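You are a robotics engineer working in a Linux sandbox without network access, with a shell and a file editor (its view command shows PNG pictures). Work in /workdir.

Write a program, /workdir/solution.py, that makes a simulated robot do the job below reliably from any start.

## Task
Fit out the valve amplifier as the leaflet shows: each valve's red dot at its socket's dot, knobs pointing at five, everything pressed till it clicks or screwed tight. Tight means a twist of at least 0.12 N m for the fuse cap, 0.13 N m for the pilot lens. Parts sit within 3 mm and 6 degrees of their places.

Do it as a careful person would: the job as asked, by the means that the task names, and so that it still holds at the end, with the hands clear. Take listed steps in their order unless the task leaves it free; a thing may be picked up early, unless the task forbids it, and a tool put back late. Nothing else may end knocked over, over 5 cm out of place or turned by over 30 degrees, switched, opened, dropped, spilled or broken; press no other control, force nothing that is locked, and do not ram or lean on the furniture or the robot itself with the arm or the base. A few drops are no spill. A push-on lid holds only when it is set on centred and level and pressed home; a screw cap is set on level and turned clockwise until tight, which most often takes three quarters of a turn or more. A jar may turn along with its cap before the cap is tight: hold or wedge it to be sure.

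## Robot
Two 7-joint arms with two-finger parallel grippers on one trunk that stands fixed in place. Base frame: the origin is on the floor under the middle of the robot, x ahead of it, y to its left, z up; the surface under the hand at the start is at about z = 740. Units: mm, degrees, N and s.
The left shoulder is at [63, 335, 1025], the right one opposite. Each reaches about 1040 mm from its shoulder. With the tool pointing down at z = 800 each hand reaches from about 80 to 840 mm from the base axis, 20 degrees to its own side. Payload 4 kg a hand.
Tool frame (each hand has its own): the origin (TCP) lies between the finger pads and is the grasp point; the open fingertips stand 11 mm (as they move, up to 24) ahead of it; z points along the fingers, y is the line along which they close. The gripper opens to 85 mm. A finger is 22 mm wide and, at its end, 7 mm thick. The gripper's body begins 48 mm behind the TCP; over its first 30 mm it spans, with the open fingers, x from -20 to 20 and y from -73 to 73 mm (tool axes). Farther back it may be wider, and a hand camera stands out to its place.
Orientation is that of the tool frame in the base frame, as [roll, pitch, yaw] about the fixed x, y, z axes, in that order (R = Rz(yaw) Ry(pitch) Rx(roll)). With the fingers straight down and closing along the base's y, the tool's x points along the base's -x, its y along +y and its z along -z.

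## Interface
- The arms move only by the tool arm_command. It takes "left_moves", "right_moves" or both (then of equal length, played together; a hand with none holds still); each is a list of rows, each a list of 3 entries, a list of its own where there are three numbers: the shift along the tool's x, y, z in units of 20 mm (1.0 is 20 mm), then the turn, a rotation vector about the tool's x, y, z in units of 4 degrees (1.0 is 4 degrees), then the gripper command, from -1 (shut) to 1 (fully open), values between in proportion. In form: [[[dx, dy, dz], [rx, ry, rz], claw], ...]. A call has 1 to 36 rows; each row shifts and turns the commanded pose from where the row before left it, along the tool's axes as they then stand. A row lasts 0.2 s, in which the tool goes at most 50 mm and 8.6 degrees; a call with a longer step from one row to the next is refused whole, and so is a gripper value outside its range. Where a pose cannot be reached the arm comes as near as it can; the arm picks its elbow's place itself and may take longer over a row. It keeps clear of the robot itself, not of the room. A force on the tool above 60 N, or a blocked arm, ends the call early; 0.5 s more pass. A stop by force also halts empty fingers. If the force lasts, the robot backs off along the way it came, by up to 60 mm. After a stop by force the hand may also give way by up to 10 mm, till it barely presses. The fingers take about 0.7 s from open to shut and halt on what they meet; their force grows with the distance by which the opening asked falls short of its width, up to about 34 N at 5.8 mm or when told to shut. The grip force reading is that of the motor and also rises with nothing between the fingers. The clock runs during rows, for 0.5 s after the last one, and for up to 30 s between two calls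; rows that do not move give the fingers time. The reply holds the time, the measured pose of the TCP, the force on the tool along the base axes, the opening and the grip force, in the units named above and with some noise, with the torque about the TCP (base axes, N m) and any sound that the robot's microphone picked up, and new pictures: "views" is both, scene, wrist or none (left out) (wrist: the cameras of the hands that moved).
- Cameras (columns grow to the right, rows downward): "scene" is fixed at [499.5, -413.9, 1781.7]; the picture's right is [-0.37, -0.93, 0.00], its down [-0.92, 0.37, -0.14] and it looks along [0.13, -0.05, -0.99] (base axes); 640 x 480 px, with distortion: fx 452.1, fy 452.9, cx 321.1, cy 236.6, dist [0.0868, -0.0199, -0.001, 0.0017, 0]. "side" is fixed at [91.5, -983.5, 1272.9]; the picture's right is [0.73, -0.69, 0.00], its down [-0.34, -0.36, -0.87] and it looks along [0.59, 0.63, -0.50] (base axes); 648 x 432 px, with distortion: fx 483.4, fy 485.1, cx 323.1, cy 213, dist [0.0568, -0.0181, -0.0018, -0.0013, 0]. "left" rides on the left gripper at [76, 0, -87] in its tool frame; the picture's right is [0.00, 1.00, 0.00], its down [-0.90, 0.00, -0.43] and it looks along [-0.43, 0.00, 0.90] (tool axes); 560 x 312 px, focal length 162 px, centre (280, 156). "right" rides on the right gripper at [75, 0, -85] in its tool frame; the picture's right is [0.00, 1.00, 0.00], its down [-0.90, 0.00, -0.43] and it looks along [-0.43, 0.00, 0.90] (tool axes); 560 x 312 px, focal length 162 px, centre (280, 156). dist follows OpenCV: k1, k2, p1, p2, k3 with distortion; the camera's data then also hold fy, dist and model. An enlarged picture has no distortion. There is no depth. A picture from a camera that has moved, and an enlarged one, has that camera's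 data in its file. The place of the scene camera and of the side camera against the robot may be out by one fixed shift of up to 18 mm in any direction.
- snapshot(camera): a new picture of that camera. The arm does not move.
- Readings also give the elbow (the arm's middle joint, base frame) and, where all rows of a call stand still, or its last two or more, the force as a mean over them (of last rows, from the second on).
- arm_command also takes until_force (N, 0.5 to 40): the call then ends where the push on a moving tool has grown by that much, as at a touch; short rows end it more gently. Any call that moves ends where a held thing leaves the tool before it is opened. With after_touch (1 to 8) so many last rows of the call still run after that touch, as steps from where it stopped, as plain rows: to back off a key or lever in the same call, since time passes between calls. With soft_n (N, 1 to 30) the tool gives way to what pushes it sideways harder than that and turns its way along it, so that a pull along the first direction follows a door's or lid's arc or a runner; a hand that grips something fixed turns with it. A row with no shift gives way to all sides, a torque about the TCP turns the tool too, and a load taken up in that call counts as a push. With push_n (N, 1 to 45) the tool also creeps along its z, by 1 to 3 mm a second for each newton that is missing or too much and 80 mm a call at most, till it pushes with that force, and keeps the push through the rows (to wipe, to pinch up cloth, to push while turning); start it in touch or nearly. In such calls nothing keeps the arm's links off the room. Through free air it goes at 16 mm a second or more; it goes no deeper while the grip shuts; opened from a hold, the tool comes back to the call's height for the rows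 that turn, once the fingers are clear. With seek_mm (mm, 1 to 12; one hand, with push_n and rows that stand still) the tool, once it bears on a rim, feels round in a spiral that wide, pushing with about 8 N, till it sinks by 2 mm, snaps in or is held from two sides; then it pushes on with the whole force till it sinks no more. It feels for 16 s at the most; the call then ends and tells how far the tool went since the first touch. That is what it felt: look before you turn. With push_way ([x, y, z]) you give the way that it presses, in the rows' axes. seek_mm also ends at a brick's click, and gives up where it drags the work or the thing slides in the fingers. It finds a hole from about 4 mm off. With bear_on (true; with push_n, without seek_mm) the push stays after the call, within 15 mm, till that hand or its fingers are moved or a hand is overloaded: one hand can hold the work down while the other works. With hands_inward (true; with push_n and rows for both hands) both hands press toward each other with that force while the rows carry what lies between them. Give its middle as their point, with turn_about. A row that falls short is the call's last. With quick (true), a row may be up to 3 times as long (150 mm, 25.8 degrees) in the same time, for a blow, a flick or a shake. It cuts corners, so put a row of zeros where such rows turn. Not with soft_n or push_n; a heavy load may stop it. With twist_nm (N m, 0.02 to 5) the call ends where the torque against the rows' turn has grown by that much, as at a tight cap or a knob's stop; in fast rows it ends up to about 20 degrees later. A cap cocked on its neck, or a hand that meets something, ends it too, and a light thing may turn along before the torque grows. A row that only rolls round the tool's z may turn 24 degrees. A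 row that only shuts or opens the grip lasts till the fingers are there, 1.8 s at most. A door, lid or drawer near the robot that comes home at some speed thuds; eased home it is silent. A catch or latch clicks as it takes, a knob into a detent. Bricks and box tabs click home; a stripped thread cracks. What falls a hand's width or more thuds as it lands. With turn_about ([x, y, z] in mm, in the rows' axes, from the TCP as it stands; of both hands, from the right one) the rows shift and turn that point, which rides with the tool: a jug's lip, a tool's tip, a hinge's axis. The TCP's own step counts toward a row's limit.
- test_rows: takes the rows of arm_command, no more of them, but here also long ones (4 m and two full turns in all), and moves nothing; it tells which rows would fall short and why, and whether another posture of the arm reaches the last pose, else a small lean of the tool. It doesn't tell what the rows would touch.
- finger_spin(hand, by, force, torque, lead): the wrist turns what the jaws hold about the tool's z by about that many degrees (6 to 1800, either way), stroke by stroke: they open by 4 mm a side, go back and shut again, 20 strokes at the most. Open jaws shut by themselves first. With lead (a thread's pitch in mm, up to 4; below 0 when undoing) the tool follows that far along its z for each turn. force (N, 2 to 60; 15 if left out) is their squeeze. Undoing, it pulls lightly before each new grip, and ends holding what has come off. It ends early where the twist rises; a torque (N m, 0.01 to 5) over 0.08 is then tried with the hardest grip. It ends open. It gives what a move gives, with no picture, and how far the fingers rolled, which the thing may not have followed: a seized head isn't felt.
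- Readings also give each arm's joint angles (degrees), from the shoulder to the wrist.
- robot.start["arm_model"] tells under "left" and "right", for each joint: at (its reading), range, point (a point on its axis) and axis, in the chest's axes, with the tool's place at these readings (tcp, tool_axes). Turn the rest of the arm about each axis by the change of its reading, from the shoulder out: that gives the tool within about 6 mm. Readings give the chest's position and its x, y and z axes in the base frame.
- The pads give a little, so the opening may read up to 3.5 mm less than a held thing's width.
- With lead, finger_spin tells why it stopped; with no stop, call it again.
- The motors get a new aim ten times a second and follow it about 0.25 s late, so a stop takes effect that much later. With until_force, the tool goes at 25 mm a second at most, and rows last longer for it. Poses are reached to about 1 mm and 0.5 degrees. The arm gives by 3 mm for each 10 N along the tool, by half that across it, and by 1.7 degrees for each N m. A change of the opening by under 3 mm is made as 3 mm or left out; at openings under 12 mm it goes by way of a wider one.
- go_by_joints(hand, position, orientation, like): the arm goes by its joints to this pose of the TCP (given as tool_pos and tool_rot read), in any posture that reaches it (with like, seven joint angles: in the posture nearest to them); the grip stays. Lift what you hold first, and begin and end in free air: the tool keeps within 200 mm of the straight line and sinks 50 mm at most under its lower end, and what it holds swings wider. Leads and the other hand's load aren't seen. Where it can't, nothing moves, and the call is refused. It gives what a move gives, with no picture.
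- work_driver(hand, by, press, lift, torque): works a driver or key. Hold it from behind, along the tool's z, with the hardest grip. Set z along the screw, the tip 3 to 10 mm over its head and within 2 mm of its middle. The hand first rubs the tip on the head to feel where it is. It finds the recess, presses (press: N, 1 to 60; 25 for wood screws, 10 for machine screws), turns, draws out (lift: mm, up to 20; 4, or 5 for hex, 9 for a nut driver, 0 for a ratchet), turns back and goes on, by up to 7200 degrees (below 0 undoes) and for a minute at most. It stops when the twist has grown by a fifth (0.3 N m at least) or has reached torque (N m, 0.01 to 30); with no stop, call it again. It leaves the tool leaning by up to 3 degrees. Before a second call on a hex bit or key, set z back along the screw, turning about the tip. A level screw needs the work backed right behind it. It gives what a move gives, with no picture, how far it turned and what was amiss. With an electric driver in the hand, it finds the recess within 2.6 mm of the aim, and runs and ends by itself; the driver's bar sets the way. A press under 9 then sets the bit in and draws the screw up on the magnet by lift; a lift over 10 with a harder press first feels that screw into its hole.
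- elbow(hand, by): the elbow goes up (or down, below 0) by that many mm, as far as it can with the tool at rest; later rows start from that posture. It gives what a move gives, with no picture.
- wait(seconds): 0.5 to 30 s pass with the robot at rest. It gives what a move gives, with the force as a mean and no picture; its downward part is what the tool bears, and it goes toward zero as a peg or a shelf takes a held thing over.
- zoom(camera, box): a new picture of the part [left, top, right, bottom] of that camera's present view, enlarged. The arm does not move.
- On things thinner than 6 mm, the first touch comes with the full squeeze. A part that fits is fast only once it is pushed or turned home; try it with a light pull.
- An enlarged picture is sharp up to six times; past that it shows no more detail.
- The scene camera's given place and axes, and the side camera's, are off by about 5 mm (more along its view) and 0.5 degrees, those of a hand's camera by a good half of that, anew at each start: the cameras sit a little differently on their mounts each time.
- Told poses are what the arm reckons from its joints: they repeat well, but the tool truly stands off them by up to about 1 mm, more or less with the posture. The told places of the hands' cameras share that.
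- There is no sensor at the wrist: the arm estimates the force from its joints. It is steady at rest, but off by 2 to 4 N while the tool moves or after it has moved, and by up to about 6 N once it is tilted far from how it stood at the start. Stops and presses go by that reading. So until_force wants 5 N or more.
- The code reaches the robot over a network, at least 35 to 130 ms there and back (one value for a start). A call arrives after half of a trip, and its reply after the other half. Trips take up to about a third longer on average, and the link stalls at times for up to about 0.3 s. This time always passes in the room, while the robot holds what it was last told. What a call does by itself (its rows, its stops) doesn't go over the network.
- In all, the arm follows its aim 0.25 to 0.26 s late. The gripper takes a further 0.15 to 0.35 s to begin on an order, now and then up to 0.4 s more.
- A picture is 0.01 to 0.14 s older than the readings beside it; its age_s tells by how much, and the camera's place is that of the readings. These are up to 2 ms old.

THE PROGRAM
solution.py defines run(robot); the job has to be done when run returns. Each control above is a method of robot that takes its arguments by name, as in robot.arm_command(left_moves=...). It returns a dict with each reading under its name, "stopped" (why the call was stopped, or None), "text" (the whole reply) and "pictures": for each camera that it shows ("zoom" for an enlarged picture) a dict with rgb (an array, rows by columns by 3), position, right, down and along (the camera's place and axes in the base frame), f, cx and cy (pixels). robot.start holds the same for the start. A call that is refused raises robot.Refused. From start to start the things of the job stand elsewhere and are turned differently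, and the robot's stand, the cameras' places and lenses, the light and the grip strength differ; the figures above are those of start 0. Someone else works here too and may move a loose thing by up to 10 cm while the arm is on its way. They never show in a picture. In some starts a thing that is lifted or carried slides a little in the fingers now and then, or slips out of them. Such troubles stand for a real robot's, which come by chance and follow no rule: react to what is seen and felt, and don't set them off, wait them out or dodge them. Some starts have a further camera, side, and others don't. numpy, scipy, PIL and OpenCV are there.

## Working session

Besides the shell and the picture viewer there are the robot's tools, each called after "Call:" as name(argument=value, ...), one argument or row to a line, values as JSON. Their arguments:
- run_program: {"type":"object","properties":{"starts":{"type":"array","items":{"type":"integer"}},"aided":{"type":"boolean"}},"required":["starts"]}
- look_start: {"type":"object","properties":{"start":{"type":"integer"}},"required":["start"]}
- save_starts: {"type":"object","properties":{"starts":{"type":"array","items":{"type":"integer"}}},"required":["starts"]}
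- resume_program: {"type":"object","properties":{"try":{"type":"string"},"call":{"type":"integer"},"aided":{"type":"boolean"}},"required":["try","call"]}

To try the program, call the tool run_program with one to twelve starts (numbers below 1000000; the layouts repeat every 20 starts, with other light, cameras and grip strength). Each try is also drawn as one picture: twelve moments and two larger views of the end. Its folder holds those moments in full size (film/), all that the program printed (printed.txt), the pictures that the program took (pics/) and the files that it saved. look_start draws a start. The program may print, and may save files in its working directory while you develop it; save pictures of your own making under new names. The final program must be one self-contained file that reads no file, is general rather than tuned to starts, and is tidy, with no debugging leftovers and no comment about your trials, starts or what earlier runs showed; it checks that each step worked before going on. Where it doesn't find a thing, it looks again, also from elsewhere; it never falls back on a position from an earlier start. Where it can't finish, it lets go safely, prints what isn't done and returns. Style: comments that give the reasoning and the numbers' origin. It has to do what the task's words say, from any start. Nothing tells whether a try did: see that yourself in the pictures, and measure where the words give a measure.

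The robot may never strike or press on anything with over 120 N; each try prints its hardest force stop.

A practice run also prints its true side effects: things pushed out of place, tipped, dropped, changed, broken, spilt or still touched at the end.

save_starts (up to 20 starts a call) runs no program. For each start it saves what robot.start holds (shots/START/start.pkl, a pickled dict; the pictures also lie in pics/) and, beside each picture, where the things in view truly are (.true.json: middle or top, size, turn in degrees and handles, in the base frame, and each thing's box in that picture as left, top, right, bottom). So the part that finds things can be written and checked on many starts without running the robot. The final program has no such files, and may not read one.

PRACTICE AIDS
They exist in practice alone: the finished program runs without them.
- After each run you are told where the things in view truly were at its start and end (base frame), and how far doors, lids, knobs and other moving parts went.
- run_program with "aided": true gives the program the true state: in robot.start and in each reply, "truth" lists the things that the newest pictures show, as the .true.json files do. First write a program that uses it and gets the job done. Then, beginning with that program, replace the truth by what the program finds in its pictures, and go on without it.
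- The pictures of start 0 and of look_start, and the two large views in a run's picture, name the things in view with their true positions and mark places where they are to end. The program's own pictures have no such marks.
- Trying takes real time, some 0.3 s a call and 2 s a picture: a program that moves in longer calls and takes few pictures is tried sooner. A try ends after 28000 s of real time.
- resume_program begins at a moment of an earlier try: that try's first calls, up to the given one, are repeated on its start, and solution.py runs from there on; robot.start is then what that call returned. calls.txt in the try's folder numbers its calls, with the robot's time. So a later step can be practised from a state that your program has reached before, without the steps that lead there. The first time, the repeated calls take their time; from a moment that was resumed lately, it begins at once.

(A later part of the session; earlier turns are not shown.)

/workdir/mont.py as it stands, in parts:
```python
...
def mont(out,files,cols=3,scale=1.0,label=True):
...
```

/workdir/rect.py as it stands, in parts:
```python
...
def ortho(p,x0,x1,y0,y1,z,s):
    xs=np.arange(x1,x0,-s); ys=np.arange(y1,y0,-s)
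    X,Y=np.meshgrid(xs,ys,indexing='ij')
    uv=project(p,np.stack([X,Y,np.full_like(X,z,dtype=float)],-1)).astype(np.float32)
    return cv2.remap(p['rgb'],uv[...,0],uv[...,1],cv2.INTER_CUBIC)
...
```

View /workdir/v/a.png

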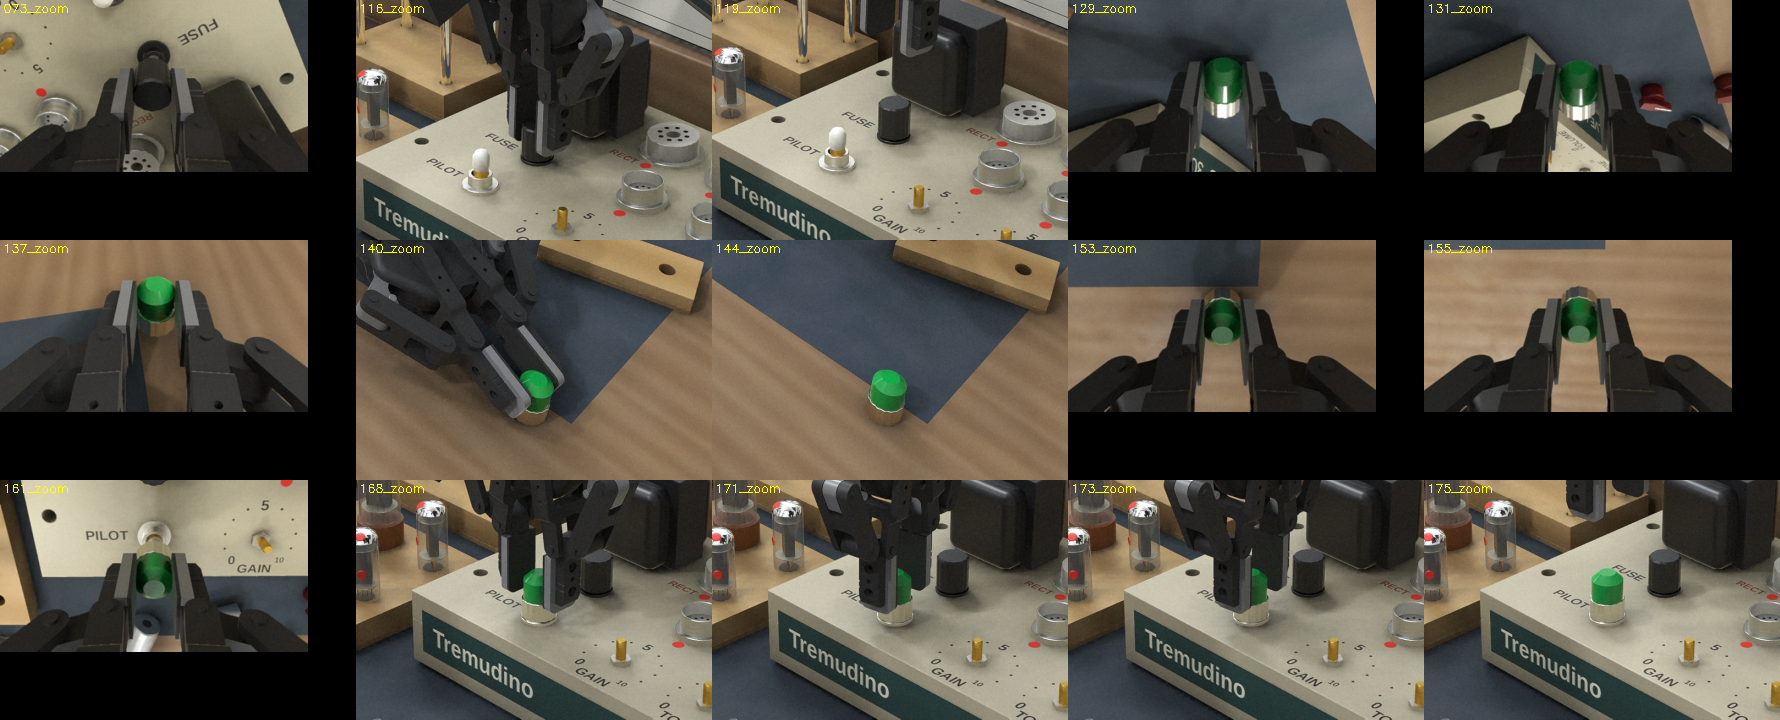

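```bash
cd /workdir && ls && cat exp/lib.py && cat b.sh && cat exp/e8.py
```

```text
b.sh
exp
mont.py
pics
rect.py
runs
shots
solution.py
start0
v
import numpy as np, cv2, time, os, pickle
from scipy.spatial.transform import Rotation as Rot
np.set_printoptions(precision=2,suppress=True,linewidth=200)
def A(*a): return np.array(a,float)
def unit(v): return v/np.linalg.norm(v)
def rv(axis,deg): return Rot.from_rotvec(unit(np.asarray(axis,float))*np.radians(deg)).as_matrix()
DOWN=np.diag([-1.,1,-1])
def ori(yaw=0,lean=0,side=0):
    # yaw 0: camera on the robot's side; lean>0: fingers point outward along yaw
    return rv([0,0,1],yaw)@rv([0,1,0],-lean)@rv([1,0,0],side)@DOWN
def project(p,P):
    d=np.asarray(P,float)-p['position']; x=d@p['right']; y=d@p['down']; z=d@p['along']
    x=x/z;y=y/z
    if 'dist' in p:
        k1,k2,p1,p2,k3=p['dist']; r2=x*x+y*y; k=1+k1*r2+k2*r2*r2+k3*r2**3
        x,y=x*k+2*p1*x*y+p2*(r2+2*x*x), y*k+p1*(r2+2*y*y)+2*p2*x*y
    return np.stack([p['f']*x+p['cx'],p.get('fy',p['f'])*y+p['cy']],-1)
SH=A(60,-330,1025)
def st(twist,lean=0,way=0):
    return rv([np.sin(np.radians(way)),-np.cos(np.radians(way)),0],lean)@rv([0,0,1],twist)@DOWN
def split(R):
    z=R[:,2]; ax=np.cross([0,0,-1.],z); n=np.linalg.norm(ax); sw=ax/n*np.arctan2(n,-z[2]) if n>1e-9 else np.zeros(3)
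    M=Rot.from_rotvec(-sw).as_matrix()@R@DOWN
    return sw,np.degrees(np.arctan2(M[1,0],M[0,0]))
def azim(p,R):
    w=p-309.5*R[:,2]-SH; return np.degrees(np.arctan2(w[1],w[0]))
def wrap(a,mid=0): return (a-mid+180)%360-180+mid
LOG=[]
class Arm:
    def __init__(s,robot,hand='right'):
        s.robot=robot; s.hand=hand; s.upd(robot.start); s.g=float(np.clip(s.w/42.5-1,-1,1)); s.verbose=True
    def upd(s,r):
        h=s.hand
        s.r=r; s.p=np.array(r[h+'_tool_pos'],float); s.R=Rot.from_euler('xyz',r[h+'_tool_rot'],degrees=True).as_matrix()
        s.F=np.array(r[h+'_force']); s.T=np.array(r[h+'_wrist_torque']); s.w=r[h+'_width']; s.q=np.array(r[h+'_joint angles']); s.ff=r[h+'_finger_force']
    def show(s,tag=''):
        extra=[l for l in s.r['text'].split('\n') if not l.startswith(('left_','right_','clock','chest','right joints allow','left joints allow'))]
        say(tag,'t%.1f'%s.r['clock'],'p',s.p,'z',s.R[:,2],'F',s.F,'T',s.T,'w',s.w,s.ff,(s.r['stopped'] or '')[:70],[e[:200] for e in extra if e!=s.r['stopped']])
    def cmd(s,rows,**kw):
        kw.setdefault('views','none')
        r=s.robot.arm_command(**{s.hand+'_moves':rows},**kw); s.upd(r); return r
    def rows(s,way,step=40,turn=8):
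        p,R=s.p,s.R; rows=[]; t=None
        for P,Q in way:
            P=np.asarray(P,float); s0,t0=split(R); s1,t1=split(Q)
            t0=wrap(t0,azim(p,R)+s.q[6]+160) if t is None else t
            t1=wrap(t1,t0) if abs(wrap(t1-t0))<25 else wrap(t1,azim(P,Q)+160)
            ang=np.hypot(np.degrees(np.linalg.norm(s1-s0)),t1-t0)*1.0
            n=int(max(1,np.ceil(np.linalg.norm(P-p)/step),np.ceil(ang/turn)))
            while True:
                Rs=[Rot.from_rotvec(s0+(s1-s0)*i/n).as_matrix()@rv([0,0,1],t0+(t1-t0)*i/n)@DOWN for i in range(n+1)]
                ws=[np.degrees(Rot.from_matrix(Rs[i].T@Rs[i+1]).as_rotvec()) for i in range(n)]
                if max(np.linalg.norm(w) for w in ws)<=8.4: break
                n+=1
            for i in range(n):
                rows.append([list(map(float,Rs[i].T@(P-p)/n/20)),list(map(float,ws[i]/4)),s.g])
            p,R,t=P,Q,t1
        return rows
    def go(s,P,Q=None,step=40,turn=8,w=None,**kw):
        if Q is None: Q=s.R
        if w is not None: s.g=float(np.clip(w/42.5-1,-1,1))
        while True:
            rows=s.rows([(P,Q)],step,turn)
            r=s.cmd(rows[:36],**kw)
            if len(rows)<=36 or r['stopped']: return r
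    def grip(s,w):
        s.g=float(np.clip(w/42.5-1,-1,1)); return s.cmd([[[0,0,0],[0,0,0],s.g]])
    def still(s,n,**kw): return s.cmd([[[0,0,0],[0,0,0],s.g]]*n,**kw)
    def cam(s):
        c=s.robot.start['pictures'].get(s.hand) if 'pictures' in s.robot.start else None
        return dict(position=s.p+s.R@A(75.7,0,-86),right=s.R@A(0,1,0),down=s.R@A(-.902,0,-.431),along=s.R@A(-.431,0,.902),f=162.,cx=280.,cy=156.)
    def zoom(s,P,k,tag=''):
        u,v=project(s.cam(),P); w,h=280/k,156/k
        u=np.clip(u,w,560-w); v=np.clip(v,h,312-h)
        r=s.robot.zoom(camera=s.hand,box=[float(u-w),float(v-h),float(u+w),float(v+h)])
        p=r['pictures']['zoom']; LOG.append(dict(p,tag=tag,tp=s.p.copy(),tR=s.R.copy(),w=s.w)); return p
    def look(s,P,dist,R,off=0):
        d=R@rv([0,1,0],off)@A(-.431,0,.902)
        return s.go(np.asarray(P,float)-d*dist-R@A(75.7,0,-86),R)
def fixed_zoom(robot,cam,P,k=6,start=None):
    c=(start or robot.start)['pictures'][cam]; H,W=c['rgb'].shape[:2]; u,v=project(c,P); w,h=W/2/k,H/2/k
    u=np.clip(u,w,W-w); v=np.clip(v,h,H-h)
    return robot.zoom(camera=cam,box=[float(u-w),float(v-h),float(u+w),float(v+h)])['pictures']['zoom']
def say(*a):
    print(*a,file=open('log.txt','a'))
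def dump(): pickle.dump(LOG,open('log.pkl','wb'))
UP=A(0,0,1)
def tip(w): return 11+np.sqrt(57.15**2-(w/2-5.5)**2)-43.5
def ch(u,v,h=0): return A(740.4,-490.1,793.5)+rv(UP,-0.13)@A(u,v,h)
def pose(G,R,w,back=10): return np.asarray(G,float)-R[:,2]*(tip(w)-back)
def settle(a,P,R):
    a.go(P,R); a.go(P,R)
def pick(a,G,R,w,back=10,gap=12,lift=60,hi=950):
    P=pose(G,R,w,back)
    a.go(A(a.p[0],a.p[1],max(a.p[2],hi)))
    a.go(A(P[0],P[1],hi),R,w=w+gap); a.go(P+UP*35,R); a.go(P,R,step=15); a.go(P,R); a.show('at')
    a.grip(0); a.show('shut'); a.zoom(G,3,'held')
    a.go(P+UP*lift,R,step=15); a.show('lifted'); a.zoom(G+UP*lift,3,'held')
def carry(a,P,R,hi=980):
    a.go(A(a.p[0],a.p[1],max(a.p[2],hi))); a.go(A(P[0],P[1],max(hi,P[2])),R); a.go(P,R,step=25); a.go(P,R); a.show('above')
def push(a,n,rows=10,**kw):
    a.still(rows,push_n=n,push_way=list(map(float,a.R.T@-UP)),**kw); a.show('push %s %s'%(n,kw))
def leave(a,w):
    a.grip(w); a.show('open'); a.go(a.p+UP*60,step=20)

def truth(a,name,near,cam='side'):
    r=a.robot.snapshot(camera=cam); T=[t for t in r.get('truth',[]) if name in t['name']]
    if not T: return None
    t=min(T,key=lambda t:np.linalg.norm(A(*t['centre'])-near)); return t['centre'],t['yaw'],t['tilt']
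def az(v): return np.degrees(np.arctan2(v[1],v[0]))
def hd(a): return A(np.cos(np.radians(a)),np.sin(np.radians(a)),0)
def upright(a,c,ang,L,w,hG,back,phi,spot,way,z0=740):
    ax=hd(ang); G=A(*c)+ax*(hG-L/2); R0=st(ang+180,phi,ang+180); R1=st(way+180,90-phi,way)
    pick(a,G,R0,w,back=back,gap=14,hi=920); say('q',a.q)
    P=pose(A(*spot,z0+hG),R1,w,back)
    carry(a,P+UP*12,R1,hi=900); say('q',a.q,a.r['right_elbow']); a.zoom(A(*spot,z0+hG/2),3,'above'); a.robot.snapshot(camera='side')
    a.go(a.p-UP*20,R1,step=1.5,until_force=5); a.show('touch'); say(a.p-P)
    fixed_zoom(a.robot,'side',A(*spot,z0+30),4)
    a.grip(w+20); a.go(a.p-a.R[:,2]*25+UP*5); a.go(a.p+UP*110); fixed_zoom(a.robot,'side',A(*spot,z0+30),4)
#!/bin/bash
cat /workdir/exp/lib.py /workdir/exp/$1.py > /workdir/solution.py; date
def ins(a,name,top,L,w,dn,back,R0,R1,S,ns,depth,**kw):
    say('---',name)
    pick(a,A(*top)-UP*dn,R0,w,back=back,gap=12)
    G=S+UP*(L-dn); carry(a,pose(G+UP*3,R1,w,back),R1); a.zoom(S+UP*10,3,'above')
    a.go(a.p-UP*depth,R1,step=2,until_force=6); a.show('touch')
    for n in ns: push(a,n,6,soft_n=2,**kw); say(truth(a,name,G))
def run(robot):
    a=Arm(robot); a.go(A(550,-400,1030),st(170))
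    ins(a,'bulb',(451,-705,765),25,10,6,5,st(100),st(100),ch(-62,100,8.5),(),20); leave(a,20)
    ins(a,'fuse',(659,-757,776),32,6,4,3,st(150,15,-30),st(180,15,0),ch(-12,100,8),(),35); leave(a,16)
    a.go(ch(-12,100,55),st(180),w=0); a.grip(0); a.go(a.p-UP*20,step=1.5,until_force=5); a.show('on fuse')
    for n in (8,14): push(a,n,6,soft_n=2); say(truth(a,'glass',a.p))
    a.go(a.p+UP*40)
    ins(a,'cap',(522.8,-744.2,760),20,19,6,6,st(300),st(330),ch(-12,100,20.5),(5,),25)
    for k in range(28):
        a.cmd([[[0,0,0],[0,0,1.5],a.g]]*2+[[[0,0,0],[0,0,0],a.g]]*2,push_n=5,soft_n=2); a.show('turn %d'%(12*k+12))
        if k%7==0: say(truth(a,'cap',a.p))
    fixed_zoom(robot,'side',a.p); leave(a,30); fixed_zoom(robot,'side',ch(-12,100,20))
    a.go(A(600,-600,950),st(170))
    upright(a,(598.2,-675.2,749.5),-119,29,19,17,4,20,(520,-810),-100)
    a.go(A(550,-700,950),st(170)); say(a.q)
    ins(a,'lens',(520,-810,769),29,19,11,7,st(180),st(180),ch(-62,100,25),(5,),25)
    for k in range(3):
        r=robot.finger_spin(hand='right',by=720,force=15,torque=0.2,lead=1); a.upd(r); a.show('spin'); say(a.q); fixed_zoom(robot,'side',ch(-62,100,20))
    a.g=1; a.go(a.p+UP*60,w=35); fixed_zoom(robot,'side',ch(-62,100,20))
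    dump()
```

View /workdir/start0/pics/000_scene.png

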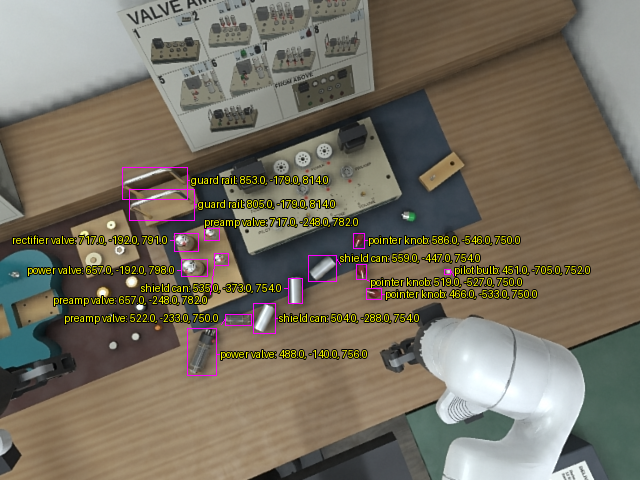

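```bash
cd /workdir && ls -la v | head -70; ls runs; cat mont.py; cat exp/ba.py; cat rect.py
```

```text
total 13536
drwxr-xr-x 2 agent agent    4096 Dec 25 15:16 .
drwxr-xr-x 8 agent agent    4096 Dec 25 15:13 ..
-rw-r--r-- 1 agent agent 1636798 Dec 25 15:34 a.png
-rw-r--r-- 1 agent agent 2753572 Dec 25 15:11 b.png
-rw-r--r-- 1 agent agent 2873422 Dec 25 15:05 sc0.png
-rw-r--r-- 1 agent agent 2824281 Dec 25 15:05 sc12.png
-rw-r--r-- 1 agent agent  978457 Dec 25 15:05 sc18.png
-rw-r--r-- 1 agent agent 2775040 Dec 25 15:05 sc6.png
002_start0
003_start0
004_start0
005_start0
006_start0
007_start0
008_start0
009_start0
010_start0
011_start0
import sys,cv2,numpy as np
def mont(out,files,cols=3,scale=1.0,label=True):
    ims=[cv2.imread(f) if isinstance(f,str) else f for f in files]
    ims=[cv2.resize(i,None,fx=scale,fy=scale,interpolation=cv2.INTER_AREA if scale<1 else cv2.INTER_CUBIC) for i in ims]
    h=max(i.shape[0] for i in ims); w=max(i.shape[1] for i in ims)
    rows=(len(ims)+cols-1)//cols
    M=np.zeros((rows*h,cols*w,3),np.uint8)
    for k,i in enumerate(ims):
        r,c=divmod(k,cols); M[r*h:r*h+i.shape[0],c*w:c*w+i.shape[1]]=i
        if label and isinstance(files[k],str): cv2.putText(M,files[k].split('/')[-1][:-4],(c*w+3,r*h+12),0,0.4,(0,255,255),1)
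    cv2.imwrite(out,M)
if __name__=='__main__':
    mont(sys.argv[1],sys.argv[4:],int(sys.argv[2]),float(sys.argv[3]))
import sys; sys.path.insert(0,'exp'); sys.path.insert(0,'.')
from lib import *
from scipy.optimize import least_squares
def reds(rgb):
    f=rgb.astype(np.float32); r,g,b=f[...,0],f[...,1],f[...,2]
    s=(r-g)/(r+g+10)
    n,lab,stt,cen=cv2.connectedComponentsWithStats(((s>0.3)&(r>110)).astype(np.uint8))
    out=[]
    for i in range(1,n):
        x,y,w,h,a=stt[i]
        if a<12 or x<2 or y<2 or x+w>rgb.shape[1]-2 or y+h>rgb.shape[0]-2 or a<0.6*w*h: continue
        m=cv2.dilate((lab==i).astype(np.uint8),np.ones((5,5)))>0
        ring=(cv2.dilate(m.astype(np.uint8),np.ones((5,5)))>0)&~m
        d=r-g; lo=np.median(d[ring]); hi=np.percentile(d[lab==i],70)
        wt=np.clip((d-lo)/(hi-lo),0,1)*m; Y,X=np.indices(s.shape)
        out.append(((wt*X).sum()/wt.sum(),(wt*Y).sum()/wt.sum(),wt.sum()))
    return np.array(out).reshape(-1,3)
def fix(p,x):
    M=np.stack([p['right'],p['down'],p['along']],1); u,_,vt=np.linalg.svd(M); M=u@vt
    q=dict(p); q['position']=p['position']+M@x[:3]; M=M@Rot.from_rotvec(x[3:6]/100).as_matrix(); q['right'],q['down'],q['along']=M.T
    return q
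def back(p,uv,z):
    uv=np.asarray(uv,float); d=p['along']+((uv[...,:1]-p['cx'])/p['f'])*p['right']+((uv[...,1:2]-p['cy'])/p['f'])*p['down']
    return p['position']+d*((z-p['position'][2])/d[...,2:3])
if __name__=='__main__':
    L=pickle.load(open('runs/005_start0/log.pkl','rb'))
    print([ (p['tR'].T@(p['position']-p['tp'])).round(2) for p in L[::14]])
    print(L[0]['tR'].T@L[0]['along'],L[0]['tR'].T@L[0]['right'],L[0]['f'],L[0]['cx'],L[0]['cy'],L[1]['f'],L[1]['cx'],L[1]['cy'])
    p=L[0]; D=back(p,reds(p['rgb'])[:,:2],785); print(D)
    D=D[(D[:,0]>690)&(D[:,1]<-400)]; D=D[np.lexsort((D[:,1],(D[:,0]/30).round()))]
    obs=[]
    for k,p in enumerate(L):
        for u in reds(p['rgb']):
            d=np.linalg.norm(back(p,u[:2],785)-D,axis=1)
            if d.min()<12: obs.append((k,d.argmin(),u[:2]))
    for off in (0,0.5):
      def res(x):
        C=[fix(p,x) for p in L]; P=x[6:].reshape(-1,3)
        return np.concatenate([(project(C[k],P[j])-u-off)/C[k]['f']*np.linalg.norm(P[j]-C[k]['position']) for k,j,u in obs])
      s=least_squares(res,np.r_[np.zeros(6),D.ravel()],loss='soft_l1',f_scale=0.3)
      print(off,s.x[:6],s.x[6:].reshape(-1,3),len(obs),s.fun.std())
      r=s.fun.reshape(-1,2); ks=np.array([o[0] for o in obs])
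      print(np.array([r[ks//7==v].mean(0) for v in range(12)]).T, np.array([r[ks//7==v].std(0).max() for v in range(12)]))
      print('chassis vs detail',r[ks%7==0].mean(0),r[ks%7!=0].mean(0))
    np.save('exp/he0.npy',s.x)
import pickle,cv2,numpy as np
from mont import mont
def project(p,P):
    d=P-p['position']; x=d@p['right']; y=d@p['down']; z=d@p['along']
    x=x/z;y=y/z
    if 'dist' in p:
        k1,k2,p1,p2,k3=p['dist']; r2=x*x+y*y; k=1+k1*r2+k2*r2*r2+k3*r2**3
        x,y=x*k+2*p1*x*y+p2*(r2+2*x*x), y*k+p1*(r2+2*y*y)+2*p2*x*y
    return np.stack([p['f']*x+p['cx'],p.get('fy',p['f'])*y+p['cy']],-1)
def ortho(p,x0,x1,y0,y1,z,s):
    xs=np.arange(x1,x0,-s); ys=np.arange(y1,y0,-s)
    X,Y=np.meshgrid(xs,ys,indexing='ij')
    uv=project(p,np.stack([X,Y,np.full_like(X,z,dtype=float)],-1)).astype(np.float32)
    return cv2.remap(p['rgb'],uv[...,0],uv[...,1],cv2.INTER_CUBIC)
if __name__=='__main__':
    ims=[]
    for i in range(20):
        s=pickle.load(open(f'shots/{i}/start.pkl','rb'))
        im=ortho(s['pictures']['scene'],330,930,-950,0,750,1.5)[:,:,::-1].copy()
        cv2.putText(im,str(i),(10,30),0,1,(0,0,255),2)
        ims.append(im)
    mont('v/a.png',ims[11:],3)
```

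```bash
cd /workdir && python3 - <<'E'
import pickle,cv2,numpy as np
from rect import *
ims=[]
for i in range(20):
    s=pickle.load(open(f'shots/{i}/start.pkl','rb'))
    im=ortho(s['pictures']['scene'],330,930,-950,0,750,1.9)[:,:,::-1].copy()
    cv2.putText(im,str(i),(10,30),0,1,(0,0,255),2)
    ims.append(im)
mont('v/a.png',ims,4)
E
ls runs/002_start0/pics runs/003_start0/pics runs/004_start0/pics runs/005_start0/pics | head -150 | tr '\n' ' '
```

```text
runs/002_start0/pics: 000_left.json 000_left.png 000_right.json 000_right.png 000_scene.json 000_scene.png 000_side.json 000_side.png 001_zoom.json 001_zoom.png  runs/003_start0/pics: 000_left.json 000_left.png 000_right.json 000_right.png 000_scene.json 000_scene.png 000_side.json 000_side.png 001_zoom.json 001_zoom.png 002_zoom.json 002_zoom.png 003_zoom.json 003_zoom.png 004_zoom.json 004_zoom.png 005_zoom.json 005_zoom.png 006_zoom.json 006_zoom.png 007_zoom.json 007_zoom.png 008_zoom.json 008_zoom.png 009_zoom.json 009_zoom.png 010_zoom.json 010_zoom.png 011_zoom.json 011_zoom.png  runs/004_start0/pics: 000_left.json 000_left.png 000_right.json 000_right.png 000_scene.json 000_scene.png 000_side.json 000_side.png 003_zoom.json 003_zoom.png 005_zoom.json 005_zoom.png 008_zoom.json 008_zoom.png 010_zoom.json 010_zoom.png 012_zoom.json 012_zoom.png 016_zoom.json 016_zoom.png 018_zoom.json 018_zoom.png 021_zoom.json 021_zoom.png 023_zoom.json 023_zoom.png 025_zoom.json 025_zoom.png 027_zoom.json 027_zoom.png 030_zoom.json 030_zoom.png 031_right.json 031_right.png 032_side.json 032_side.png 035_zoom.json 035_zoom.png 039_zoom.json 039_zoom.png 043_zoom.json 043_zoom.png 046_zoom.json 046_zoom.png 050_zoom.json 050_zoom.png 053_zoom.json 053_zoom.png 057_zoom.json 057_zoom.png 060_zoom.json 060_zoom.png  runs/005_start0/pics: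 000_left.json 000_left.png 000_right.json 000_right.png 000_scene.json 000_scene.png 000_side.json 000_side.png 005_zoom.json 005_zoom.png 006_zoom.json 006_zoom.png 007_zoom.json 007_zoom.png 008_zoom.json 008_zoom.png 009_zoom.json 009_zoom.png 010_zoom.json 010_zoom.png 011_zoom.json 011_zoom.png 014_zoom.json 014_zoom.png 015_zoom.json 015_zoom.png 016_zoom.json 016_zoom.png 017_zoom.json 017_zoom.png 018_zoom.json 018_zoom.png 019_zoom.json 019_zoom.png 020_zoom.json 020_zoom.png 024_zoom.json 024_zoom.png 025_zoom.json 025_zoom.png 026_zoom.json 026_zoom.png 027_zoom.json 027_zoom.png 028_zoom.json 028_zoom.png 029_zoom.json 029_zoom.png 030_zoom.json 030_zoom.png 033_zoom.json 
```

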